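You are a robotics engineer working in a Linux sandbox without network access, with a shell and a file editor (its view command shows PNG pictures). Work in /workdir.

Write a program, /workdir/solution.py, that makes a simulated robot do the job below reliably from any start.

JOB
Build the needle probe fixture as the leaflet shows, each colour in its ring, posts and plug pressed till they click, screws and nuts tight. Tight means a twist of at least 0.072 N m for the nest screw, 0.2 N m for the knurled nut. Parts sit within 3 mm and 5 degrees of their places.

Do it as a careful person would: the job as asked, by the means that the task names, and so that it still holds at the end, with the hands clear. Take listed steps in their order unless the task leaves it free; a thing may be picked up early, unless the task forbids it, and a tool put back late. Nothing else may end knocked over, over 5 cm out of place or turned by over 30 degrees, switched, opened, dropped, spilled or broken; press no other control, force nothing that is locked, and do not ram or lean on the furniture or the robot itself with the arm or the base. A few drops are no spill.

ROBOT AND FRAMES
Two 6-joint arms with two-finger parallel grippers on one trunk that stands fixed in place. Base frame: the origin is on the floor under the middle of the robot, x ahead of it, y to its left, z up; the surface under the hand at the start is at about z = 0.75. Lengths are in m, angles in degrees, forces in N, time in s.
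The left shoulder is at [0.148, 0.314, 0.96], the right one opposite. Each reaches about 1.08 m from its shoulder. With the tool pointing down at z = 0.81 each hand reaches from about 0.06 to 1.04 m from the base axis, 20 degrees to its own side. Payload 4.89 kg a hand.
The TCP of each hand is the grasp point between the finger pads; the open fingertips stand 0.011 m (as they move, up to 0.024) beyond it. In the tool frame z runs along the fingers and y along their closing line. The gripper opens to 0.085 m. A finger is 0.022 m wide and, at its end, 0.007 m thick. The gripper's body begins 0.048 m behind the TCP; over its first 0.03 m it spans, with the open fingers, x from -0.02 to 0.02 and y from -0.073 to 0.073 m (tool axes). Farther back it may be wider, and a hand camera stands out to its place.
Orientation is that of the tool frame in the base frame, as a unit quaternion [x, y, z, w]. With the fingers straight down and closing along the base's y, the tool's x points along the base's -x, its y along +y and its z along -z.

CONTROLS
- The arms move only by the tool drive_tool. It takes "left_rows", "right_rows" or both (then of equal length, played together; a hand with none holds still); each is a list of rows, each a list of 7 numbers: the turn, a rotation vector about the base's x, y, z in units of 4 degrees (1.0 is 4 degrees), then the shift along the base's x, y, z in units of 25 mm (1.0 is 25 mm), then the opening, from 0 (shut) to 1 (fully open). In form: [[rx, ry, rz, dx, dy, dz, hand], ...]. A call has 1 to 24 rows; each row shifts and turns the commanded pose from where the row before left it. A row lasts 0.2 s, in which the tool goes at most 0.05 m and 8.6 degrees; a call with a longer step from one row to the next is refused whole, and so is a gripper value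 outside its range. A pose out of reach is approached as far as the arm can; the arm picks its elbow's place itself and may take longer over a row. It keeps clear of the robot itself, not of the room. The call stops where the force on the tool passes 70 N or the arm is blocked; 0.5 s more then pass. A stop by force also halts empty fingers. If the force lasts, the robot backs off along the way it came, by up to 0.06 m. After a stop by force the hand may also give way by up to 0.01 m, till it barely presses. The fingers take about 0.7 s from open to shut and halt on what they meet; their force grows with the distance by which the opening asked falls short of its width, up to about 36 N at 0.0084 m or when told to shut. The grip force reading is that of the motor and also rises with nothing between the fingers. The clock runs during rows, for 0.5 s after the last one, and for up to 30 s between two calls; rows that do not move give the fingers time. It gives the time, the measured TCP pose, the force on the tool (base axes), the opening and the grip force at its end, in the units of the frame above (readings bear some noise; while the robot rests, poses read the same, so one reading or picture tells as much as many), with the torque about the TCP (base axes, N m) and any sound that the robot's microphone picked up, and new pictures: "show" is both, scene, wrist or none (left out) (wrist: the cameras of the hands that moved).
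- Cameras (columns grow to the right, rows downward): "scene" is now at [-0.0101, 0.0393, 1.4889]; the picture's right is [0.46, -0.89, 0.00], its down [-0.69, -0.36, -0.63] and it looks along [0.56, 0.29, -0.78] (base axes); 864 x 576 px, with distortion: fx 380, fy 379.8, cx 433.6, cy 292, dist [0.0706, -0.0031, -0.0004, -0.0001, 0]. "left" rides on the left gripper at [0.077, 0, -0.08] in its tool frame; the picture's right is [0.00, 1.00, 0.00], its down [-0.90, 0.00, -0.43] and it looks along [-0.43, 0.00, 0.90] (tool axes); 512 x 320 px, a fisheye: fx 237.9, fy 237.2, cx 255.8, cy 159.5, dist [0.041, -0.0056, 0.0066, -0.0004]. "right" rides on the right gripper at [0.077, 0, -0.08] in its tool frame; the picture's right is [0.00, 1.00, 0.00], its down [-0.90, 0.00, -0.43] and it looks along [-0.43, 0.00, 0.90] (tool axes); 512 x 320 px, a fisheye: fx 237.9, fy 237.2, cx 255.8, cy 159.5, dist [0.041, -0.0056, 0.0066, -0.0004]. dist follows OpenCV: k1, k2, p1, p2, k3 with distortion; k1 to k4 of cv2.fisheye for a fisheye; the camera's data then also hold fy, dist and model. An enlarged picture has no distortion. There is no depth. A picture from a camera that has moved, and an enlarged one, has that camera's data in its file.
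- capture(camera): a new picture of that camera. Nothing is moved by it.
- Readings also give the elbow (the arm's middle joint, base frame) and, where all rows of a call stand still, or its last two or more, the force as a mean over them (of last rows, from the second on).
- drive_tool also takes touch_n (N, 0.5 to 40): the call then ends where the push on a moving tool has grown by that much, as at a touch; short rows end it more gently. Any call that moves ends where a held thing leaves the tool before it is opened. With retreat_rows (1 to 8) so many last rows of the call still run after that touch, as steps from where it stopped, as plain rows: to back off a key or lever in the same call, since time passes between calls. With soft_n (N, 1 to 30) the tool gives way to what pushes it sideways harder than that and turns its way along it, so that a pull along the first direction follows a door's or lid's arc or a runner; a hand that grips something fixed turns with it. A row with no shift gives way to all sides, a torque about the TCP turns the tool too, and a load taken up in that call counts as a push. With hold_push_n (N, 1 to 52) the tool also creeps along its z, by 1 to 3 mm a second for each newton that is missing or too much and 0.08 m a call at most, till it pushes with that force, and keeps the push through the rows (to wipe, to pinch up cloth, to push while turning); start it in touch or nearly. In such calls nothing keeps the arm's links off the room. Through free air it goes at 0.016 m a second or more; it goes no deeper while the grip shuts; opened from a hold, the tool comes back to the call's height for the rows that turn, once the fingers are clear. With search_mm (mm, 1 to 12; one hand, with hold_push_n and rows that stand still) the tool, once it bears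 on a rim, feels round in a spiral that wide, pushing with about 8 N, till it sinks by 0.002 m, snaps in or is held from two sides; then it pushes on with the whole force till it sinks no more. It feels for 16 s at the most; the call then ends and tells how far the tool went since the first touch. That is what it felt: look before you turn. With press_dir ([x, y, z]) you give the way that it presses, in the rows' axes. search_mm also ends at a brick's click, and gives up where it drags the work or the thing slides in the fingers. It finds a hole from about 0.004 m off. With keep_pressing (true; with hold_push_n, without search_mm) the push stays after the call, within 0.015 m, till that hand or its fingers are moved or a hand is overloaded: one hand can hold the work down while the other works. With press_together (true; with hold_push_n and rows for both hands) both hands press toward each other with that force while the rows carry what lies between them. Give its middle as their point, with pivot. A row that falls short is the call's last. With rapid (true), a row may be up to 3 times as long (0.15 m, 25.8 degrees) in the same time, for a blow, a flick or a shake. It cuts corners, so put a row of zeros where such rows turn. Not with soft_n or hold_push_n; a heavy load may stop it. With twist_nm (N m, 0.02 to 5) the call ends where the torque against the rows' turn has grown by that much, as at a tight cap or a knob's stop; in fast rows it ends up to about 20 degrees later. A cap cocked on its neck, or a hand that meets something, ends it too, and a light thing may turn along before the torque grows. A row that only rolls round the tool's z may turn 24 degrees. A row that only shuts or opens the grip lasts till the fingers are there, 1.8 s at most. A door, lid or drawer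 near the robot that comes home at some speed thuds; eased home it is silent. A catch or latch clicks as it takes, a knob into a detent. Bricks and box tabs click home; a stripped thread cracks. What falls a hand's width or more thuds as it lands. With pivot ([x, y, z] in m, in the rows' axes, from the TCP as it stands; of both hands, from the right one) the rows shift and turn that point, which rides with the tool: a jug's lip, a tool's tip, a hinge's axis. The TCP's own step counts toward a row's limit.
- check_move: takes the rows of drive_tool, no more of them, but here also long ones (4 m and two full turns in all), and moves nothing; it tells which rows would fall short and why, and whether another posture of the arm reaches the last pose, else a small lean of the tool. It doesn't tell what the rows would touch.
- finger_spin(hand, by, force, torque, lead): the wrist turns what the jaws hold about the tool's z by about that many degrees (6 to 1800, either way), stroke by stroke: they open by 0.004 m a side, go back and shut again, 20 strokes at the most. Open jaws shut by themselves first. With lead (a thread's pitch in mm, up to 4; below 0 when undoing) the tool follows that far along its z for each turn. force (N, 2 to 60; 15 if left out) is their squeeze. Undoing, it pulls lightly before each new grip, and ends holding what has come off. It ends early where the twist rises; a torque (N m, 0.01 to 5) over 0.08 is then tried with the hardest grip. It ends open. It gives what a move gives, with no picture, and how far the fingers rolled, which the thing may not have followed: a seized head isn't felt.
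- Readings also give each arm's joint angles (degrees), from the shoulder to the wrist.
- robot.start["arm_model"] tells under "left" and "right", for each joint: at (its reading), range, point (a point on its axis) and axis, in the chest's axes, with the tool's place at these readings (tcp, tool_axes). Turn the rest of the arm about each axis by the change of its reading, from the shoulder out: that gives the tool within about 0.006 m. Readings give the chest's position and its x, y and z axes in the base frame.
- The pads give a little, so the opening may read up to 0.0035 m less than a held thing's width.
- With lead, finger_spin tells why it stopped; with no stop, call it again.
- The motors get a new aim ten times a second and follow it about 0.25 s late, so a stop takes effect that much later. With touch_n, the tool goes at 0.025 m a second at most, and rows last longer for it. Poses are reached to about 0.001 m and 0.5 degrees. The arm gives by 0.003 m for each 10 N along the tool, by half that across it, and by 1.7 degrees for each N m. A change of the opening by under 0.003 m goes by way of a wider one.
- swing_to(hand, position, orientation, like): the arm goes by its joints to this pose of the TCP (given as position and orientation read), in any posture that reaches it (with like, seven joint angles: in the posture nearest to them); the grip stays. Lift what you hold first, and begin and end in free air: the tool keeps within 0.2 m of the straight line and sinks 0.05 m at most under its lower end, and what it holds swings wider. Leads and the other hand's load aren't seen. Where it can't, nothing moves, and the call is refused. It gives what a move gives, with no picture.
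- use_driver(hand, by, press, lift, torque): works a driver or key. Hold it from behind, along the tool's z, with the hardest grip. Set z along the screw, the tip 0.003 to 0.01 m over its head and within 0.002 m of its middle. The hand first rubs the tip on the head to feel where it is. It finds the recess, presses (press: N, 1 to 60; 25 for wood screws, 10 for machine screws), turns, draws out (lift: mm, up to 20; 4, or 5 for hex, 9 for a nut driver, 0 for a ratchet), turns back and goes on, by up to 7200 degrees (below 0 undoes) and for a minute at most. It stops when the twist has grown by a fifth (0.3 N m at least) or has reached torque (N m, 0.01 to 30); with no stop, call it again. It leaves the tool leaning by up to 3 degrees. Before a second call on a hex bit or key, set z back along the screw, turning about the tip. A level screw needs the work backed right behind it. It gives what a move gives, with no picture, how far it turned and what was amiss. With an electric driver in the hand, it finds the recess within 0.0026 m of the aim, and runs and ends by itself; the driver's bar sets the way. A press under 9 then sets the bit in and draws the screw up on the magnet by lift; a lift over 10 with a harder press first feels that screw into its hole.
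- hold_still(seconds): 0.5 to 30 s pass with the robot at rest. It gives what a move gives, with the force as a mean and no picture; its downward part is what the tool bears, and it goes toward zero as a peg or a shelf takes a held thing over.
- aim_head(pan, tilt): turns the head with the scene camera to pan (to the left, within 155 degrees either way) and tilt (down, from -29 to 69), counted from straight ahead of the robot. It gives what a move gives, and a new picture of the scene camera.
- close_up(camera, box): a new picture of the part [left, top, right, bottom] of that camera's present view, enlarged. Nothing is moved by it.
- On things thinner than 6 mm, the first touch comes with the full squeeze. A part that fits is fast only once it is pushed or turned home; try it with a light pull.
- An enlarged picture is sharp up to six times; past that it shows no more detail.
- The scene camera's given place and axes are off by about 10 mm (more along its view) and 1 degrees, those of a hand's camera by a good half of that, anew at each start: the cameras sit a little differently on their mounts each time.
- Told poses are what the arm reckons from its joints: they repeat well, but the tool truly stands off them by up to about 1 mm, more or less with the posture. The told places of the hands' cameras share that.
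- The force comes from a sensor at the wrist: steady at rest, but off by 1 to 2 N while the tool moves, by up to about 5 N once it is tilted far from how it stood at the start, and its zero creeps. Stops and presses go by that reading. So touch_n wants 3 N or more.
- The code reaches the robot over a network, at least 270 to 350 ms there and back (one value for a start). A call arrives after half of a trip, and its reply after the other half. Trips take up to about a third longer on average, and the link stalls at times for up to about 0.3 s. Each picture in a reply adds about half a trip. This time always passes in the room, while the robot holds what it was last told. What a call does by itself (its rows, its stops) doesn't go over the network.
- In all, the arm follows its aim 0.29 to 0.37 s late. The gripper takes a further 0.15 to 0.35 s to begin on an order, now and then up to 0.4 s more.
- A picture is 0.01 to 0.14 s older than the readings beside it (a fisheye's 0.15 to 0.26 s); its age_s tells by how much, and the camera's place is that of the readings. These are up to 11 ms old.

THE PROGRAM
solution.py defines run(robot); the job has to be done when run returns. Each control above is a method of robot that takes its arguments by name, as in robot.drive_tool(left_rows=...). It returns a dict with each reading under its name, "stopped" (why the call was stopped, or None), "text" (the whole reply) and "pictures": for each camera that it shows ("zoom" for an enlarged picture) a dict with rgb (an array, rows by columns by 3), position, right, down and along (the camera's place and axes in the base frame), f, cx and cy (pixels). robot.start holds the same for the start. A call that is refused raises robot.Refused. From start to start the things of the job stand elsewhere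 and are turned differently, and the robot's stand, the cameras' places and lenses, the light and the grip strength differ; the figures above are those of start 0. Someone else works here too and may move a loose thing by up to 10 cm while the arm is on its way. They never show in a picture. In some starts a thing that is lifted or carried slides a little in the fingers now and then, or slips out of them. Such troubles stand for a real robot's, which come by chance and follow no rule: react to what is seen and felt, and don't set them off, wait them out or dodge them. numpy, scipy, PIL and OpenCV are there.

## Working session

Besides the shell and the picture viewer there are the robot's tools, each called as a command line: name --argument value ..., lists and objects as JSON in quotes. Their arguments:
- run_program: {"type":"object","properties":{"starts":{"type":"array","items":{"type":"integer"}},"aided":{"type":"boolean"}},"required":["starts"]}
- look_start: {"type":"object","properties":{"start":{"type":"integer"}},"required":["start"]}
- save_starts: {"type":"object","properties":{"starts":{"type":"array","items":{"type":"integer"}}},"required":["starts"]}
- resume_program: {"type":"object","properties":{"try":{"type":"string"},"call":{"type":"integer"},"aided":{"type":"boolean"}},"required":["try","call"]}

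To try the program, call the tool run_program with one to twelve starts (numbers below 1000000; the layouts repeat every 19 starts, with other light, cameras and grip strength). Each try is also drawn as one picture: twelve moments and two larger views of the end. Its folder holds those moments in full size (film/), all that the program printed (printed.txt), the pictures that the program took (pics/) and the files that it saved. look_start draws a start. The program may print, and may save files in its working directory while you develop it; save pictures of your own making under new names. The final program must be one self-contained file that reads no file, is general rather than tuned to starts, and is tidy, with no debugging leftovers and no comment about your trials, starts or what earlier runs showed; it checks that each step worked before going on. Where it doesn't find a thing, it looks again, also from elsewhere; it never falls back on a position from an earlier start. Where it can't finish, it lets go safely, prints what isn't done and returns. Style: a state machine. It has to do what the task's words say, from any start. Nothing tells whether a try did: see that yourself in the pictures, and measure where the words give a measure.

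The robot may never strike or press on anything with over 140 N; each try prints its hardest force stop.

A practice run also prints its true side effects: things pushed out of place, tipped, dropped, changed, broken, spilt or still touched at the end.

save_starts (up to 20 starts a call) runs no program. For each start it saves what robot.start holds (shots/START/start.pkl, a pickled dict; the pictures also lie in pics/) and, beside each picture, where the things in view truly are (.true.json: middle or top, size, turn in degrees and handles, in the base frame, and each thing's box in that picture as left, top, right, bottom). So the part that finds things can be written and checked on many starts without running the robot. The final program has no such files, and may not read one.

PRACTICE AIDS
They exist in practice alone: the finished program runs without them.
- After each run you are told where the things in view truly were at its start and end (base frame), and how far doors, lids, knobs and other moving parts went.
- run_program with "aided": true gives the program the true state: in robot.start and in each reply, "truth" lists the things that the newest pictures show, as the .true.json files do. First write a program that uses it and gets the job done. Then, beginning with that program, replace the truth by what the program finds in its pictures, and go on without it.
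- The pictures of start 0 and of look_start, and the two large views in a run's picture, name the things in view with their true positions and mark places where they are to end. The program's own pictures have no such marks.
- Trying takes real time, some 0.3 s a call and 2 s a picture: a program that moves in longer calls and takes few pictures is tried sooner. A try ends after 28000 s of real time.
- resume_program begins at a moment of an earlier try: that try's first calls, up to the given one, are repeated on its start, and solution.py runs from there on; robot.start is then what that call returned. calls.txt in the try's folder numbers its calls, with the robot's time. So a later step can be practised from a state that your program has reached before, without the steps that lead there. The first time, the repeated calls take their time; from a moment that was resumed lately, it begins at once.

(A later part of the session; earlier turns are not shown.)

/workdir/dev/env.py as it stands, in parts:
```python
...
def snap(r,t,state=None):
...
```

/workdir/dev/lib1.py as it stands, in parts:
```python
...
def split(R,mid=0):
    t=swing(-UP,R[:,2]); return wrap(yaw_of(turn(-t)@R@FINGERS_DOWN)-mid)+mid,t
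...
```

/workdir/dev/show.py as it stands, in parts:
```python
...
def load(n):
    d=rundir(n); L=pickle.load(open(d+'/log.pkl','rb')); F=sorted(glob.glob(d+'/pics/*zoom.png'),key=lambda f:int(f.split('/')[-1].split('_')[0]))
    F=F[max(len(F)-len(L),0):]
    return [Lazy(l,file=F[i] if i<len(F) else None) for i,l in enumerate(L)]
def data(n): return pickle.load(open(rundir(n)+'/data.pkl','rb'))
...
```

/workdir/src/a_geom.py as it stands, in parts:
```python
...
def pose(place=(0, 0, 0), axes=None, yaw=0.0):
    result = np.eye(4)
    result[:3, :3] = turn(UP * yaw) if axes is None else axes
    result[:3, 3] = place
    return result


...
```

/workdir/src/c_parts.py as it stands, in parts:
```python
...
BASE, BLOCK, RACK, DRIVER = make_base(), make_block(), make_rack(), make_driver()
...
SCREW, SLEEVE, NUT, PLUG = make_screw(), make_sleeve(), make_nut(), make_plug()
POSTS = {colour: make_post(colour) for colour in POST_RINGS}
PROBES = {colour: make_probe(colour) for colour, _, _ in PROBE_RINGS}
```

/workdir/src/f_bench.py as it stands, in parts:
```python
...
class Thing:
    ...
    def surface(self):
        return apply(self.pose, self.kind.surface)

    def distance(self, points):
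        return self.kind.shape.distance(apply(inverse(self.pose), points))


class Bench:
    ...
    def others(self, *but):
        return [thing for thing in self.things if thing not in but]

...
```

```bash
cd /workdir; cat src/c_parts.py
```

```text
# ---------------------------------------------------------------- the gripper

PAD_HALF, PADS = 11.0, np.array([0.0, 0.0, 16.0])
UPENDED = (126, 135, -135, -144)
Grip = namedtuple("Grip", "tool width cost makeshift", defaults=[False])


def fingertip(opening):
    """How far the fingertips stand beyond the TCP."""
    return np.sqrt(57.15 ** 2 - (opening / 2 - 5.8) ** 2) - 32.85


def finger_shape(opening):
    tip, half = fingertip(opening), opening / 2
    shape = Shape(4)
    for side in (-1, 1):
        shape.box(0, side * (half + 3.75), 2 * PAD_HALF, 7.5, tip - 38, tip, "")
        shape.box(0, side * (half + 13), 17, 12, tip - 40, tip - 9, "")
        shape.box(0, side * (half + 18), 39, 34, tip - 62, tip - 37, "")
    return shape.box(0, 0, 40, 146, -75, -52, "")


def hand_shape(opening):
    """The fingers with the gripper's body and its camera."""
    shape = finger_shape(opening).box(0, 0, 40, 146, -75, -42, "")
    return shape.box(0, 0, 84, 100, -230, -68, "").box(68, 0, 56, 40, -115, -66, "")


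@lru_cache(maxsize=None)
def hand_corners(opening):
    return np.vstack([corners_of(*box) for box in hand_shape(opening).boxes])


def grip(width, height, yaw=0, x=0, pitch=0, along=0, depth=0, cost=0):
    """A grip in the part's frame.

    The part's point (x, 0, height) lies 'along' from the pads' middle line and 'depth'
    from their tips. With a pitch the hand leans to the side of its camera.
    """
    axes = turn(UP * yaw) @ turn((0, -pitch, 0)) @ FINGERS_DOWN
    place = np.array([x, 0, height]) - axes @ (along, 0, fingertip(width) - depth)
    return Grip(pose(place, axes), width, cost + abs(pitch) / 5 + abs(x) / 10)


def slant_of(grip):
    """The angle by which the held part's origin, as seen from the pads, stands out of line with the hand."""
    x, _, z = inverse(grip.tool)[:3, 3] - PADS
    return float(np.degrees(np.arctan2(x, z)))


def upright_grips(width, heights, yaws=(0,), places=(0,), pitches=(0, 12, -12, 24, -24, 36, -36)):
    """Grips from above whose lowest pad corner is at one of the heights, best at the first."""
    return [grip(width, height + PAD_HALF * abs(np.sin(np.radians(pitch))) / 2, yaw, x, pitch,
                 np.sign(pitch) * PAD_HALF / 2, cost=2 * heights.index(height))
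            for height, yaw, x, pitch in product(heights, yaws, places, pitches)]


def corner_grips(width, height, sunk, yaws=(0,), pitches=(36, 45, -45, -54, 90, -90)):
    """Slanted grips to turn a part onto or off its side; at the height, a pad's corner is 'sunk' past its axis."""
    grips = []
    for yaw, pitch in product(yaws, pitches):
        sin, cos = np.sin(np.radians(pitch)), np.cos(np.radians(pitch))
        along = -np.sign(round(sin * cos, 3)) * (PAD_HALF - sunk * abs(cos))
        grips.append(grip(width, height, yaw, 0, pitch, along, sunk * abs(sin), cost=4))
    return grips


def turning_grips(kind):
    """Slanted grips at either end of a flat part that lies upside down."""
    half_length, half_width, thickness = kind.shape.boxes[0][1]
    return [grip(2 * half_width, thickness / 2, yaw, (10 - half_length) * side * (-1 if yaw else 1), side * pitch,
                 -side * 7.4, 2.6) for yaw, side, pitch in product((0, 180), (1, -1), (120, 127, 134))]


def makeshift_grips(kind, frame):
    """A scatter of grips with the fingertips, across a part or end to end, to lift it out of an awkward place."""
    yaw, length = yaw_of(frame[:, 2:] if is_lying(frame) else frame), kind.corners[:, 2].max()
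    grips = []
    for quarter, sample in enumerate(np.random.default_rng(0).uniform(-1, 1, (20000, 6))):
        skew, pitch, side = sample[:3] ** 3 * (14 if quarter % 2 else 32, 50, 22)
        along, depth, height = 9 * sample[3], 3 - 1.5 * sample[4] ** 2, length / 2 + (length / 2 - 1) * sample[5]
        axes = frame[:3, :3].T @ turn(UP * (yaw + 90 * quarter + skew)) @ turn((side, -pitch, 0)) @ FINGERS_DOWN
        x, y, z = ((kind.surface - UP * height) @ axes).T
        between = np.append(y[(np.abs(x + along) < PAD_HALF + 1) & (z < depth + 1)], 0)
        width = np.ptp(between)
        if 4 < width < 70:
            place = UP * height + axes @ (-along, between.min() + width / 2, depth - fingertip(width))
            cost = (abs(skew) + abs(pitch) + 2 * abs(side) + abs(height - kind.anchor[2])) / 8
            grips.append(Grip(pose(place, axes), width, cost + (along / 5) ** 2 + 2 * (3 - depth), True))
    return grips


# ---------------------------------------------------------------- the kit

class Kind:
    """A sort of part: its shape, the turn after which it looks the same, and how to hold it.

    'rests' are the turns from upright in which it can come to rest after a fall. A flat kind may
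    also lie aslant on something else.
    """

    def __init__(self, name, shape, symmetry, grips=(), rests=(), grid=1.2, flat=False):
        self.name, self.shape, self.symmetry, self.grid, self.flat = name, shape, symmetry, grid, flat
        self.grips = sorted(grips, key=lambda option: option.cost)
        self.rests = [turn(rest) for rest in rests]
        self.surface = shape.surface()
        self.corners = corners_of(*shape.bounds())
        self.anchor = shape.spots[np.array(shape.colours) == shape.colours[0]].mean(0)
        self.middle = np.r_[self.corners.mean(0)[:2], self.anchor[2]]
        self.radius = float(np.linalg.norm(self.surface - self.middle, axis=1).max())

    def centre(self, frame):
        return apply(frame, self.middle)

    def is_upturned(self, frame):
        return self.flat and tilt_of(frame) > 90

    def colours(self, frame):
        """The colour of each of the shape's spots; flat parts are plain underneath."""
        colours = self.shape.colours
        return colours[:1] * len(colours) if self.is_upturned(frame) else colours

    def attitudes(self, axes, step=None):
        """Poses in which it rests this way up on the plane z = 0, with its main colour over the origin."""
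        step = step or min(15.0, np.degrees(1.5 * self.grid / self.radius))
        height = -((self.surface - self.anchor) @ axes.T)[:, 2].min()
        span = self.symmetry if abs(axes[2, 2]) > 0.9 else 360
        return [pose(UP * height, yaw=yaw) @ pose(-axes @ self.anchor, axes)
                for yaw in (np.arange(0, span, step) if span != ROUND else [0])]

    def crosswise(self, axes):
        """The attitudes in which it is this way up and points to the left or right, as suits a slanted grip."""
        return self.attitudes(turn(UP * (90 - yaw_of(axes if self.flat else axes[:, 2:]))) @ axes, 180)

    def alike(self, frame):
        """The poses that can't be told from this one."""
        if self.symmetry == ROUND and is_lying(frame):
            frame = frame @ pose(yaw=np.degrees(np.arctan2(frame[2, 1], frame[2, 0])))
            return [frame, frame @ pose(yaw=180)]
        return [frame @ pose(yaw=yaw) for yaw in range(0, 360, self.symmetry)]


ROUND = 15
PLATE, NEST_FLOOR, STUD_TOP = 13.0, 21.0, 71.0
STUDS, SCREW_HOLES, DOWELS = (-85, 85), (-56, 56), (-26, 26)
POST_RINGS = {"red": (-62, -52), "black": (-26, -52)}
SOCKET = (50, -52)
PROBE_RINGS = [("black", -39, 16), ("green", -13, 16), ("red", 13, 16), ("yellow", 39, 16),
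               ("red", -39, -16), ("yellow", -13, -16), ("green", 13, -16), ("white", 39, -16)]
BLOCK_SLOTS = [pose((x, y, 6)) for x, y in product((-54, -18, 18, 54), (-21, 21))]
ON_FOOT, ON_SIDE, TOPPLING, ON_HEAD = (0, 0, 0), (0, 90, 0), (0, 120, 0), (0, 180, 0)


def make_base(steps=()):
    """The base, partly hidden by the parts of these steps."""
    shape = Shape(4).box(0, -7.5, 207.8, 124.8, 0, PLATE).box(*SOCKET, 29.2, 13.2, PLATE, PLATE + 6.2, "top foot")
    for stud, hole, dowel in zip(STUDS, SCREW_HOLES, DOWELS):
        shape.cylinder(stud, 0, 4, PLATE, STUD_TOP - 1, "side").circle(hole, 0, 3.1, PLATE)
        shape.cylinder(dowel, 0, 3, PLATE, PLATE + 6, "")
    for colour, (x, y) in POST_RINGS.items():
        shape.circle(x, y, 10.4, PLATE).circle(x, y, 4.6, PLATE).paint_ring(colour, x, y, 7.5, PLATE, 4)
    shape.paint("pale", [(x, y, PLATE) for x, y in product((-95, 10, 95), (-60, 45))])
    for step in steps:
        shape.carry(step.kind.shape, step.place[:3, 3])
    return Kind("base", shape, 360, grid=4, flat=True)


def make_block():
    shape = Shape(4).box(0, 0, 140, 72, 0, 38, "top side foot")
    for slot in BLOCK_SLOTS:
        shape.circle(*slot[:2, 3], 6.25, slot[2, 3] + 53.2)
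    shape.paint("black", [(x, y, 38) for x, y in product((-66, -36, 0, 36, 66), (-32, 0, 32))])
    return Kind("probe block", shape, 180, grid=4)


def make_rack():
    shape = Shape(4).box(0, 0, 139.7, 33.3, 0, 11.1, "top side foot")
    for x in (-54, -18, 18, 54):
        shape.circle(x, 0, 3.3, 11.1)
    shape.paint("black", [(x, y, 11.1) for x, y in product((-66, -36, 0, 36, 66), (-11, 11))])
    return Kind("rack", shape, 180, grid=4)


def make_nest():
    shape = Shape(3).box(0, 0, 130, 58, 0, 7.5, "side").rectangle(0, 0, 93.8, 58, 13)
    for side in (-1, 1):
        shape.box(side * 45.9, 0, 2, 58, 7, 13, "").box(0, side * 28, 93.8, 2, 7, 13, "")
        shape.line((side * 65, -29, 8), (side * 65, 29, 8))
        for y in (-29, 29):
            shape.line((side * 47, y, 8), (side * 65, y, 8))
        shape.circle(side * SCREW_HOLES[1], 0, 2.9, 7.7).circle(side * DOWELS[1], 0, 3.2, 7.5)
    shape.paint("pale", [(x, y, 8) for x, y in product((-58, -35, 0, 35, 58), (-19, 19))])
    grips = upright_grips(58, (2, 5), places=(0, 16, -16, 32, -32), pitches=(0, 20, -20))
    shape.underside([(x, 0, 3) for x in SCREW_HOLES + DOWELS])
    return Kind("nest", shape, 180, grips, [ON_HEAD, ON_FOOT], grid=4, flat=True)


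def make_board():
    shape = Shape(2.5).box(0, 0, 86, 50, 0, 1.7).box(0, 0, 19.6, 14.5, 1.7, 15.8, "top side foot")
    shape.box(-37, 0, 9.8, 15.8, 1.7, 8.5, "top side foot")
    for _, x, y in PROBE_RINGS:
        shape.circle(x, y, 2.7, 1.7)
    shape.paint("red", [(x, y, 1.7) for x, y in product((-31, -21, 21, 31), (-15, 15))])
    shape.paint_ring("black", 0, 0, 4, 15.8, 3)
    shape.paint_ring("pale", -37, 0, 3, 8.5, 4).paint_ring("red", 37, 0, 3, 1.7, 4)
    grips = upright_grips(15, (4.5,), (0, 180)) + upright_grips(20, (4.5,), (90, 270))
    return Kind("board", shape.underside(), 360, grips, [ON_HEAD, ON_FOOT], grid=3, flat=True)


def make_bridge():
    shape = Shape(4).box(0, 0, 195.7, 55.9, 0, 12, "top side")
    shape.paint("blue", [(x, y, 12) for x, y in product((-88, -62, 62, 88), (-18, 18))])
    for x in STUDS:
        shape.circle(x, 0, 5.3, 12)
    for colour, x, y in PROBE_RINGS:
        shape.circle(x, y, 9.9, 12).circle(x, y, 4.3, 12).paint_ring(colour, x, y, 7.1, 12, 2)
    grips = upright_grips(56, (2, 4, 6), (0, 180), (0, 20, -20, 40, -40), (0, 20, -20))
    shape.underside([(x, 0, 5.3) for x in STUDS] + [(x, y, 3.6) for _, x, y in PROBE_RINGS])
    return Kind("bridge", shape, 360, grips, [ON_HEAD, ON_FOOT], grid=4, flat=True)


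def make_screw():
    shape = Shape(0.8).cylinder(0, 0, 4.46, 11.8, 15.05, "top side foot").cylinder(0, 0, 3.64, 15, 16, "top")
    shape.circle(0, 0, 2.86, 16).cylinder(0, 0, 2.52, 1.2, 11.8, "side foot").cylinder(0, 0, 2, 0, 2, "")
    shape.paint_ring("steel", 0, 0, 2, 15.5).paint("steel", [(0, 0, z) for z in (2, 4, 6, 8)])
    grips = [grip(8.8, 11.5, pitch=15, along=6.5), *(grip(8.8, 12, pitch=pitch, along=8) for pitch in (25, 35))]
    grips += corner_grips(8.8, 11.6, 2.9, pitches=(18, 23, 28, 33, -102))
    grips += [grip(8.8, 13, pitch=pitch, along=along, depth=3, cost=4 + abs(along) / 3)
              for pitch, along in product((78, -78), (0, 7, -7))]
    return Kind("screw", shape, ROUND, grips, [(0, 78, 0), ON_HEAD, ON_FOOT], grid=0.9)


def make_sleeve():
    shape = Shape(1.5).cylinder(0, 0, 9, 0.4, 29.7, "top side foot").circle(0, 0, 4.55, 29.7).circle(0, 0, 4.55, 0.4)
    shape.paint_ring("white", 0, 0, 7, 30).paint_ring("white", 0, 0, 6, 15).paint_ring("white", 0, 0, 6, 3)
    return Kind("sleeve", shape, ROUND, upright_grips(18, (15, 21)) + corner_grips(18, 21, 7.5), [ON_SIDE, ON_FOOT])


def make_nut():
    shape = Shape(1.5).cylinder(0, 0, 12.55, 4.15, 13.8, "top side foot").circle(0, 0, 5.05, 13.8)
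    shape.cylinder(0, 0, 8, 0, 4.15, "side foot").circle(0, 0, 8, 4).circle(0, 0, 5.05, 0)
    shape.paint_ring("brass", 0, 0, 9.5, 13).paint_ring("brass", 0, 0, 10.5, 6)
    grips = upright_grips(24, (3.5, 7)) + corner_grips(24, 11, 9) + corner_grips(24, 19.2, 11, pitches=(-54,))
    grips += corner_grips(24, -5, 11.5, pitches=(126,))
    grips.append(grip(24, 12, pitch=180, cost=8))
    return Kind("nut", shape, ROUND, grips, [ON_SIDE, ON_HEAD, ON_FOOT])


def make_post(colour):
    shape = Shape(1.2).cylinder(0, 0, 7.2, 11.9, 29.6, "side").cylinder(0, 0, 7.45, 7.95, 11.9, "top side foot")
    shape.circle(0, 0, 6.9, 30).circle(0, 0, 2.6, 30).circle(0, 0, 2, 29.9).cylinder(0, 0, 2.95, 0, 8, "side")
    shape.paint_ring(colour, 0, 0, 5.5, 28).paint_ring(colour, 0, 0, 5.5, 10)
    grips = upright_grips(14.4, (14, 22)) + corner_grips(14.4, 22, 5.7)
    grips += corner_grips(14.4, 10.5, 5.7, pitches=UPENDED)
    return Kind(colour + " post", shape, ROUND, grips, [ON_SIDE, ON_HEAD, ON_FOOT])


def make_plug():
    shape = Shape(1.5).box(0, 0, 31.6, 13.4, 5.8, 23.1, "top side foot").box(0, 0, 23.5, 7.2, 0, 5.8, "side foot")
    shape.paint("orange", corners_of((-13, -4.5, 8), (13, 4.5, 22)))
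    grips = upright_grips(32, (10,), (90,)) + upright_grips(14, (10,))
    grips += corner_grips(32, 17, 5.2, (90,)) + corner_grips(14, 17, 8) + corner_grips(32, 6, 5.2, (90,), UPENDED)
    return Kind("plug", shape, 180, grips, [(90, 0, 0), ON_SIDE, ON_HEAD, ON_FOOT])


def make_probe(colour):
    shape = Shape(1.2).cylinder(0, 0, 6.25, 31.4, 52.3, "top side foot").cylinder(0, 0, 5.3, 52, 53.5, "top")
    shape.cylinder(0, 0, 2.45, 53, 54.1, "top").circle(0, 0, 1.45, 54.1)
    shape.cylinder(0, 0, 3, 12, 31.4, "side foot").cylinder(0, 0, 0.65, 0, 12, "side")
    shape.paint_ring(colour, 0, 0, 4.8, 50).paint_ring(colour, 0, 0, 4.8, 35)
    grips = upright_grips(12.5, (41, 46), pitches=(0, 12, 24))
    grips += corner_grips(12.5, 47, 4.7, pitches=(32, 38, 45, -45, -54, 90, -90))
    return Kind(colour + " probe", shape, ROUND, grips, [ON_SIDE, TOPPLING, (0, 148, 0), ON_HEAD], grid=1.8)


def make_driver():
    shape = Shape(2.5).lathe({0: 0.9, 3: 2.7, 15: 2.9}).cylinder(0, 0, 3, 15, 101, "side foot")
    shape.lathe({101: 7, 103: 11.1, 105: 12.4, 107: 13.2, 109: 13.5, 121: 12, 125.4: 12.7, 133.4: 14.5, 145: 16.25,
                 159: 16.65, 173: 16.75, 193.3: 16.75, 197.3: 15.3, 200.3: 12, 203.3: 4})
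    shape.circle(0, 0, 12.7, 125.4).circle(0, 0, 16.75, 186.7)
    shape.paint_ring("green", 0, 0, 7, 113).paint("black", [(0, 0, z) for z in range(135, 178, 8)])
    grips = [grip(33.2, 166, yaw, 0, pitch, 0, depth, cost=abs(yaw) / 10 + (10 - depth) / 2 - pitch / 6)
             for pitch, yaw, depth in product((40, 50, 58, 75, 90, 115), (0, 10, -10, 20, -20), (10, 7, 4))]
    return Kind("screwdriver", shape, ROUND, grips, [(0, 87, 0)], grid=4)


BASE, BLOCK, RACK, DRIVER = make_base(), make_block(), make_rack(), make_driver()
NEST, BOARD, BRIDGE = make_nest(), make_board(), make_bridge()
SCREW, SLEEVE, NUT, PLUG = make_screw(), make_sleeve(), make_nut(), make_plug()
POSTS = {colour: make_post(colour) for colour in POST_RINGS}
PROBES = {colour: make_probe(colour) for colour, _, _ in PROBE_RINGS}
```

```bash
cd /workdir/dev; cat ed.py; cat env.py; cat story.sh tr.sh; cat resume.py | head -60; ls ..; ls ../runs 2>/dev/null | tail; cat drop2.py x0.py cap.py
```

```text
import glob
def sub(old,new,count=1):
    hits=[f for f in sorted(glob.glob('/workdir/src/*.py')) if old in open(f).read()]
    assert len(hits)==1,(hits,old[:80]); s=open(hits[0]).read(); assert count==0 or s.count(old)==count,(s.count(old),old[:80])
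    open(hits[0],'w').write(s.replace(old,new))
def span(a,b,new):
    hits=[f for f in sorted(glob.glob('/workdir/src/*.py')) if a in open(f).read()]
    assert len(hits)==1,(hits,a); s=open(hits[0]).read(); i=s.index(a); j=s.index(b,i+1)
    open(hits[0],'w').write(s[:i]+new+s[j:])
import sys,glob,time; sys.path.insert(0,'/workdir/dev')
from show import *
for _f in sorted(glob.glob('/workdir/src/[a-z]_*.py')): exec(compile(open(_f).read(),_f,'exec'))
np.set_printoptions(suppress=True,precision=2,linewidth=200)
class DEV:
    tag=''
    quiet=False
    def say(*a,**k): DEV.quiet or print(*[f'{x:.2f}' if isinstance(x,float) else x for x in a])
    def add(**k): pass
def off(a,b): return np.r_[a[:3,3]-b[:3,3],rotvec_of(a[:3,:3]@b[:3,:3].T)]
def mkpic(l,err=None,gains=None): return Picture(l,(finger_shape(l['w'] if l['w']>1 else l['w']*1000),pose(l['tcp']*1000,l['R'])),l.get('err',np.eye(4)) if err is None else err,l.get('gains',np.ones(3)) if gains is None else gains)
KINDS={k.name:k for k in [DRIVER,BASE,BLOCK,RACK,NEST,BOARD,BRIDGE,SCREW,SLEEVE,NUT,PLUG,*POSTS.values(),*PROBES.values()]}
def draw(p,items,s=1,screens=(),im=None):
    if im is None: im=cv2.resize(p.rgb,None,fx=s,fy=s,interpolation=cv2.INTER_CUBIC)
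    for k,T,*t in items:
        w,px,n=p.outline(k.shape,T); px=px[p.shows(w,screens)]
        for u in px: cv2.circle(im,tuple((((u+.5)*s-.5)*16).round().astype(int).tolist()),10,(0,255,0),-1,cv2.LINE_AA,4)
        if t and len(px): cv2.putText(im,t[0],tuple((px.max(0)*s).astype(int).tolist()),0,0.45,(255,0,255),1)
    return im
def crop(p,k,T,size=200,screens=(),m=1.5):
    c=p.project(k.centre(T)); h=k.radius*p.scale(k.centre(T))*m; s=size/(2*h)
    M=np.array([[s,0,size/2-s*c[0]],[0,s,size/2-s*c[1]]]); im=cv2.warpAffine(p.rgb,M,(size,size),flags=cv2.INTER_CUBIC)
    w,px,n=p.outline(k.shape,T); px=px[p.shows(w,screens)]
    for u in px: cv2.circle(im,tuple(((M@[*u,1])*16).round().astype(int).tolist()),8,(0,255,0),-1,cv2.LINE_AA,4)
    return im
import zlib
def snap(r,t,state=None):
    "a Builder (without robot) as it stood at that time"
    sn=[s for s in data(r)['snaps'] if state is None or s[1]==state]; s=min(sn,key=lambda s:abs(s[0]-t)); d=pickle.loads(zlib.decompress(s[3]))
    b=Builder.__new__(Builder); b.bench=Bench(); b.arm=Arm.__new__(Arm)
    vars(b).update(d['b']); vars(b.bench).update(d['bench']); vars(b.arm).update(d['arm'])
    ts=b.bench.things=[Thing(KINDS[n],p) for n,p,_ in d['things']]
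    for t,x in zip(ts,d['things']): t.loose=x[2]
    b.thing=None if d['thing'] is None else ts[d['thing']]; b.fitted={n:ts[i] for n,i in d['fitted'].items()}
    b.plan=d['plan'] and Plan(d['plan'][0],Grip(*d['plan'][1]),*d['plan'][2:]); b.t=s[0]
    b.grip=d.get('grip') and Grip(*d['grip']); b.bench.trails=defaultdict(list,{KINDS[k]:v if isinstance(v,list) else [v] for k,v in d.get('seen',{}).items()})
    return b
for d in "$@"; do echo "== $d"; grep -E "^[0-9]+ (PLACE .*Dropped|[A-Z_]+ .*(Blocked|Refused|Dropped)|found|no plan|grasp failed|GAVE|cannot|put back|LAY_DOWN|  gone|  felt|  seen 0\.[0-2]|  in hand [a-z ]+ 0\.[0-2]|  fitted .*False|  press False)" /workdir/runs/$d/trace.txt | sed -E 's/([0-9])\.[0-9]*([] ])/\1\2/g; s/ +/ /g; s/PLACE //; s/Dropped\(.mine.\)/DROP/' | cut -c1-70 | tr '\n' ';'; echo; done
awk -v a=$2 -v b=$3 '$1>=a && $1<=b' /workdir/runs/$1/trace.txt | sed -E 's/ +/ /g; s/ M\[[^]]*\]//; s/; cmd now.*//; s/stopped in row/row/' | grep -vE "${4:-zzz}" | cut -c1-${5:-150}
"""resume.py RUNDIR TIME [STATE] : writes dev/_res.py (add to build.py) and prints the call number"""
import sys,pickle,base64
r=f'/workdir/runs/{sys.argv[1]}'; t=float(sys.argv[2])
sn=[s for s in pickle.load(open(r+'/data.pkl','rb'))['snaps'] if len(sys.argv)<4 or s[1]==sys.argv[3]]
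s=min(sn,key=lambda s:abs(s[0]-t))
calls=[l.split() for l in open(r+'/calls.txt')]
c=min(calls,key=lambda c:abs(float(c[1])-s[0])); i=calls.index(c)
while i+1<len(calls) and calls[i+1][3]=="close_up" and s[1] not in ("CHECK",): i+=1; c=calls[i]
print(s[:3],'call',c)
open('/workdir/dev/_res.py','w').write(f"BLOB={base64.b64encode(s[3])!r}\ndef _run(robot):\n    b=restore(robot,BLOB); b.build(); b.finish()\n")
dev
pics
runs
shots
solution.py
src
start0
034_start312
035_start316
036_start309
036_start314
036_start319
036_start322
037_start310
037_start313
037_start317
037_start321
# practice only: lets go of the nest, the screws and the screwdriver on the way
def _dropper(orig,count):
    def f(b,done=defaultdict(int)):
        h=int(b.robot.start['left_position'][0]*1e4)+int(b.robot.start['pictures']['scene']['f']*100)
        if done[b.number]<count.get(b.number,0) and not b.aside and time.time()-DEV.t0<LIMIT[b.number]:
            done[b.number]+=1; rng=np.random.default_rng(h+b.number*10+done[b.number]); arm=b.arm
            ends=[arm.aim,raised(b.plan.goal@b.grip.tool,arm.load)]
            ends[1:1]=[shifted(end,(min(b.lane-end[0,3],0),0,0)) for end in ends]
            P=[arm.aim]*2+[raised(s,arm.load) for leg in zip(ends,ends[1:]) for s in path(*leg,34)]; n=int(rng.uniform(0,1)*max(len(P)-4,1))
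            P=(P+[P[-1]]*3)[:n+7]; w=arm.width+4; arm.load,arm.load_width=(),None
            arm.play(P,[0]*n+[w]*(len(P)-n)); b.tries[b.number]=0; raise Dropped('mine')
        return orig(b)
    return f
Builder.place=_dropper(Builder.place,{0:1,1:2,2:2})
Builder.carry_driver=_dropper(Builder.carry_driver,{3:3})
LIMIT={0:9999,1:800,2:1400,3:2200}
def _ds(self):
    DEV.say('SW',self.swivel(0),loud=True); self.slack_screws=[]
    return State.PUT_BACK
Builder.drive_screw=_ds
MOST_TRIES=14
_choose=Builder.choose
Builder.choose=lambda b: State.END if UNTIL not in b.left else _choose(b)
UNTIL=3
_snap=DEV.snap
def _cap(b,state):
    _snap(b,state)
    if time.time()-DEV.t0>CAP: raise SystemExit('time cap')
DEV.snap=_cap
CAP=2700
```

```bash
cd /workdir/dev; ./story.sh 037_start313 037_start310 037_start317 037_start321 2>&1 | cut -c1-2500; cat > /tmp/q.py <<'E'
from env import *
import glob,os
for r in sorted(glob.glob('/workdir/runs/*/data.pkl')):
    n=r.split('/')[-2]; key=str(int(n[:3]))+'_'+n.split('start')[1]
    try: b=snap(key,150,'APPROACH')
    except Exception as e: continue
    try:
        bl=[t for t in b.bench.things if t.kind is BLOCK][0]; ra=[t for t in b.bench.things if t.kind is RACK][0]
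    except Exception: continue
    ds=sorted((round(float(t.distance(ra.surface()).min())),t.kind.name) for t in b.bench.others(ra) if t.kind not in (SCREW,*POSTS.values(),*PROBES.values()))
    print(n,int(key.split('_')[1][:3])%19,ra.pose[:2,3].round(),ds[:4])
E
python3 /tmp/q.py 2>&1 | tail -40 || true; cp /tmp/q.py q.py; python3 q.py | tail -40
```

```text
bash: line 286: ./story.sh: Permission denied
Traceback (most recent call last):
  File "/tmp/q.py", line 1, in <module>
    from env import *
ModuleNotFoundError: No module named 'env'
022_start129 15 [720. 140.] [(18, 'probe block'), (36, 'base'), (75, 'nest'), (106, 'nut')]
022_start149 16 [719. 140.] [(36, 'base'), (36, 'probe block'), (39, 'plug'), (75, 'nest')]
022_start169 17 [770. 139.] [(36, 'base'), (37, 'probe block'), (175, 'nut'), (185, 'sleeve')]
022_start86 10 [721. 140.] [(35, 'base'), (43, 'probe block'), (70, 'nut'), (74, 'nest')]
023_start201 11 [721. 140.] [(36, 'base'), (39, 'probe block'), (103, 'nut'), (161, 'nut')]
023_start225 16 [720. 141.] [(36, 'base'), (36, 'probe block'), (37, 'plug'), (75, 'nest')]
023_start243 15 [720. 140.] [(18, 'probe block'), (36, 'base'), (106, 'nut'), (227, 'plug')]
023_start275 9 [770. 139.] [(18, 'probe block'), (37, 'base'), (47, 'plug'), (75, 'nut')]
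025_start201 11 [721. 140.] [(36, 'base'), (39, 'probe block'), (75, 'nest'), (103, 'nut')]
026_start304 0 [719. 140.] [(36, 'base'), (71, 'nut'), (74, 'nest'), (88, 'probe block')]
026_start305 1 [821. 140.] [(28, 'probe block'), (34, 'plug'), (36, 'base'), (75, 'nest')]
026_start306 2 [820. 138.] [(19, 'probe block'), (37, 'base'), (76, 'nest'), (121, 'nut')]
026_start307 3 [720. 140.] [(32, 'probe block'), (36, 'base'), (98, 'sleeve'), (100, 'plug')]
027_start225 16 [721. 142.] [(36, 'base'), (37, 'probe block'), (38, 'plug'), (75, 'nest')]
027_start304 0 [720. 140.] [(36, 'base'), (73, 'nut'), (75, 'nest'), (88, 'probe block')]
027_start306 2 [820. 139.] [(20, 'probe block'), (36, 'base'), (75, 'nest'), (120, 'nut')]
029_start306 2 [820. 138.] [(19, 'probe block'), (38, 'base'), (77, 'nest'), (121, 'nut')]
031_start107 12 [721. 141.] [(32, 'probe block'), (36, 'base'), (54, 'nut'), (63, 'screwdriver')]
031_start225 16 [721. 141.] [(36, 'base'), (37, 'probe block'), (38, 'plug'), (68, 'screwdriver')]
031_start306 2 [820. 138.] [(19, 'probe block'), (37, 'base'), (56, 'screwdriver'), (76, 'nest')]
031_start9 9 [769. 139.] [(18, 'probe block'), (37, 'base'), (48, 'plug'), (75, 'nest')]
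032_start308 4 [821. 140.] [(32, 'screwdriver'), (36, 'base'), (48, 'probe block'), (75, 'nest')]
032_start312 8 [820. 140.] [(30, 'probe block'), (36, 'base'), (87, 'screwdriver'), (110, 'plug')]
032_start316 12 [723. 140.] [(32, 'probe block'), (36, 'base'), (54, 'nut'), (63, 'screwdriver')]
032_start320 16 [720. 138.] [(35, 'probe block'), (37, 'base'), (37, 'plug'), (66, 'screwdriver')]
034_start312 8 [820. 140.] [(30, 'probe block'), (35, 'base'), (74, 'nest'), (87, 'screwdriver')]
036_start309 5 [821. 191.] [(29, 'screwdriver'), (32, 'probe block'), (37, 'base'), (91, 'nut')]
036_start314 10 [720. 141.] [(33, 'screwdriver'), (36, 'base'), (43, 'probe block'), (70, 'nut')]
036_start319 15 [721. 140.] [(19, 'probe block'), (36, 'base'), (41, 'screwdriver'), (75, 'nest')]
036_start322 18 [721. 139.] [(34, 'probe block'), (36, 'base'), (39, 'screwdriver'), (75, 'nest')]
037_start310 6 [770. 189.] [(19, 'probe block'), (36, 'base'), (78, 'screwdriver'), (110, 'nut')]
037_start313 9 [770. 140.] [(18, 'probe block'), (37, 'base'), (48, 'plug'), (71, 'screwdriver')]
037_start317 13 [722. 141.] [(33, 'probe block'), (36, 'base'), (138, 'plug'), (154, 'nut')]
037_start321 17 [770. 139.] [(36, 'probe block'), (37, 'base'), (63, 'screwdriver'), (175, 'nut')]
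```

```bash
cd /workdir/dev; bash story.sh 037_start313 037_start310 037_start317 037_start321 2>&1 | cut -c1-1800; cat > q.py <<'E'
from env import *
d=data('37_313'); 
print([ (round(s[0]),s[1]) for s in d['snaps']][-30:])
L=load('37_313'); print(len(L))
for i,l in enumerate(L):
    if i>len(L)-400 and ('APPROACH' in l['tag']): print(i,l['tag'],l.get('t'))
E
python3 q.py
```

```text
== 037_start313
121 nest DROP [646 492 866];180 found nest 1 [578 605 758] 0.22;260 screw DROP [739 272 879];301 found screw 1 [749 126 761] 0.55;389 grasp failed screw 2 2.10;430 found screw 1 [745 134 754] 77.80;430 no plan screw [748 124 752] 77.80;486 found screw 1 [745 134 754] 77.72;486 no plan screw [748 124 752] 77.72;544 found screw 1 [745 134 754] 78.08;544 no plan screw [748 124 752] 78.08;683 screw DROP [733 395 878];776 found screw 2 [739 363 782] 1.48;
== 037_start310
187 found nest 1 [515 637 757] 0.32;230 nest DROP [708 424 865];268 gone sleeve;299 found nest 1 [601 543 757] 0.22;332 grasp failed nest 0 52.50;392 found nest 1 [625 622 757] 0.06;466 screw DROP [709 411 878];573 found screw 3 [650 283 754] 76.34;646 screw DROP [712 457 873];759 found screw 3 [627 329 754] 179.73;826 LAY_DOWN 1 screw;879 found screw 1 [493 293 753] 78.22;960 screw DROP [736 372 878];1269 found screw 7 [748 419 781] 0.50;1362 CARRY_DRIVER screwdriver DROP [ 729 372 1000];1403 found screwdriver 1 [835 223 765] 88.99;1483 CARRY_DRIVER screwdriver DROP [ 640 368 1005];1499 gone red post;1528 found screwdriver 1 [565 262 763] 86.37;1573 LAY_DOWN 3 screwdriver;1627 found screwdriver 1 [460 235 764 ] 86.65;1661 CARRY_DRIVER screwdriver DROP [625 361 998];1677 gone plug;1704 found screwdriver 1 [604 265 763] 86.67;1814 put back screwdriver;1898 grasp failed screwdriver -0 29.90;1944 found screwdriver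 1 [605 266 763] 84.45;1971 grasp failed screwdriver 0 29.60;2016 found screwdriver 1 [602 268 763] 86.58;
== 037_start317
168 nest DROP [601 417 866];229 found nest 1 [497 491 758] 0.27;308 screw DROP [687 311 878];372 found screw 2 [696 114 761] 0.00;414 screw DROP [681 407 878];471 found screw 1 [686 351 783 ] 0.20;552 screw DROP [694 328 878];645 found screw 2 [683 359 774] 79.68;734 screw DROP [582 349 873 ];771 found screw 1 [557 405 755] 77.73;943 found screwdriver 1 [777 215 764] 86.69;984 CARRY_DRIVER screwdriver DROP [684 323 993];1026 found screwdriver 1 [752 235 766] 89.12;1053 grasp failed screwdriver -0 30.10;1099 found screwdriver 1 [753 234 766] 89.14;1127 grasp failed screwdriver -0 30.10;1174 found screwdriver 1 [754 234 766 ] 88.82;1201 grasp failed screwdriver -0 30.10;
== 037_start321
122 nest DROP [625 407 866];186 found nest 1 [538 456 757] 0.27;276 screw DROP [735 283 879];319 found screw 1 [740 117 754] 78.42;380 LAY_DOWN 1 screw;429 found screw 1 [460 316 754 ] 78.62;469 screw DROP [510 349 871];507 found screw 1 [463 331 753] 78.73;585 felt -5.59;620 screw DROP [736 307 879];1058 found screw 13 [742 337 781] 0.00;1109 screw DROP [731 295 878];1483 found screw 9 [736 313 781] 0.00;1573 CARRY_DRIVER screwdriver DROP [ 718 349 1017];1591 gone red post;1617 found screwdriver 1 [840 339 770] 93.30;1641 grasp failed screwdriver 3 47.60;1683 found screwdriver 1 [840 339 770] 93.29;1766 CARRY_DRIVER screwdriver DROP [ 695 364 1019];1783 gone sleeve;1809 found screwdriver 1 [691 428 775] 86.45;1835 grasp failed screwdriver 0 30.00;1878 found screwdriver 1 [691 427 775] 86.45;1901 grasp failed screwdriver 0 30.40;1946 found screwdriver 1 [690 427 775] 86.51;1970 grasp failed screwdriver -0 30.00;2012 found screwdriver 1 [690 427 775] 86.57;2035 grasp failed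 screwdriver 0 30.00;2079 found screwdriver 1 [690 427 775] 86.44;2104 grasp failed screwdriver 0 30.00;
[(430, 'APPROACH'), (430, 'CHOOSE'), (430, 'SEARCH'), (486, 'CHOOSE'), (486, 'APPROACH'), (486, 'CHOOSE'), (486, 'SEARCH'), (544, 'CHOOSE'), (544, 'APPROACH'), (544, 'CHOOSE'), (544, 'SEARCH'), (659, 'CHOOSE'), (659, 'APPROACH'), (665, 'GRASP'), (678, 'PLACE'), (683, 'RECOVER'), (684, 'CHECK'), (705, 'CHOOSE'), (705, 'SEARCH'), (776, 'CHOOSE'), (776, 'APPROACH'), (806, 'GRASP'), (818, 'PLACE'), (834, 'CHECK'), (837, 'CHOOSE'), (837, 'APPROACH'), (846, 'GRASP'), (862, 'PLACE'), (879, 'CHOOSE'), (879, 'SEARCH')]
183
12 APPROACH nest 102.1
19 APPROACH nest 204.9
23 APPROACH screw 242.8
30 APPROACH screw 335.4
60 APPROACH screw 664.8
77 APPROACH screw 805.6
81 APPROACH screw 846.0
```

```bash
cd /workdir/dev; cat p7.py; cat > q.py <<'E'
from env import *
L=load('37_313')
for i,l in enumerate(L[22:45],22): print(i,l['tag'],l.get('t'))
E
python3 q.py | tr '\n' ';'; python3 p7.py 37_313 23,24,25,30,31,32,34,35,36 400
```

```text
from env import *
L=load(sys.argv[1]); idx=eval(sys.argv[2]) if len(sys.argv)>2 else range(len(L)); S=int(sys.argv[3]) if len(sys.argv)>3 else 384
tile([lab(draw(mkpic(L[i]),[(KINDS[L[i]['kind']],L[i]['pose'])] if 'kind' in L[i] else [],S/512),f"{i} {L[i]['tag']}",.5) for i in idx],1536//S)
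22 CHECK nest 237.1;23 APPROACH screw 242.8;24 SEARCH screw 265.4;25 SEARCH screw 269.6;26 SEARCH screw 277.1;27 SEARCH screw 289.5;28 SEARCH screw 293.8;29 SEARCH screw 301.2;30 APPROACH screw 335.4;31 SEARCH screw 394.3;32 SEARCH screw 398.6;33 SEARCH screw 406.1;34 SEARCH screw 417.8;35 SEARCH screw 422.1;36 SEARCH screw 429.5;37 SEARCH screw 450.3;38 SEARCH screw 454.6;39 SEARCH screw 462.1;40 SEARCH screw 474.7;41 SEARCH screw 479.0;42 SEARCH screw 486.5;43 SEARCH screw 507.8;44 SEARCH screw 512.1;
```

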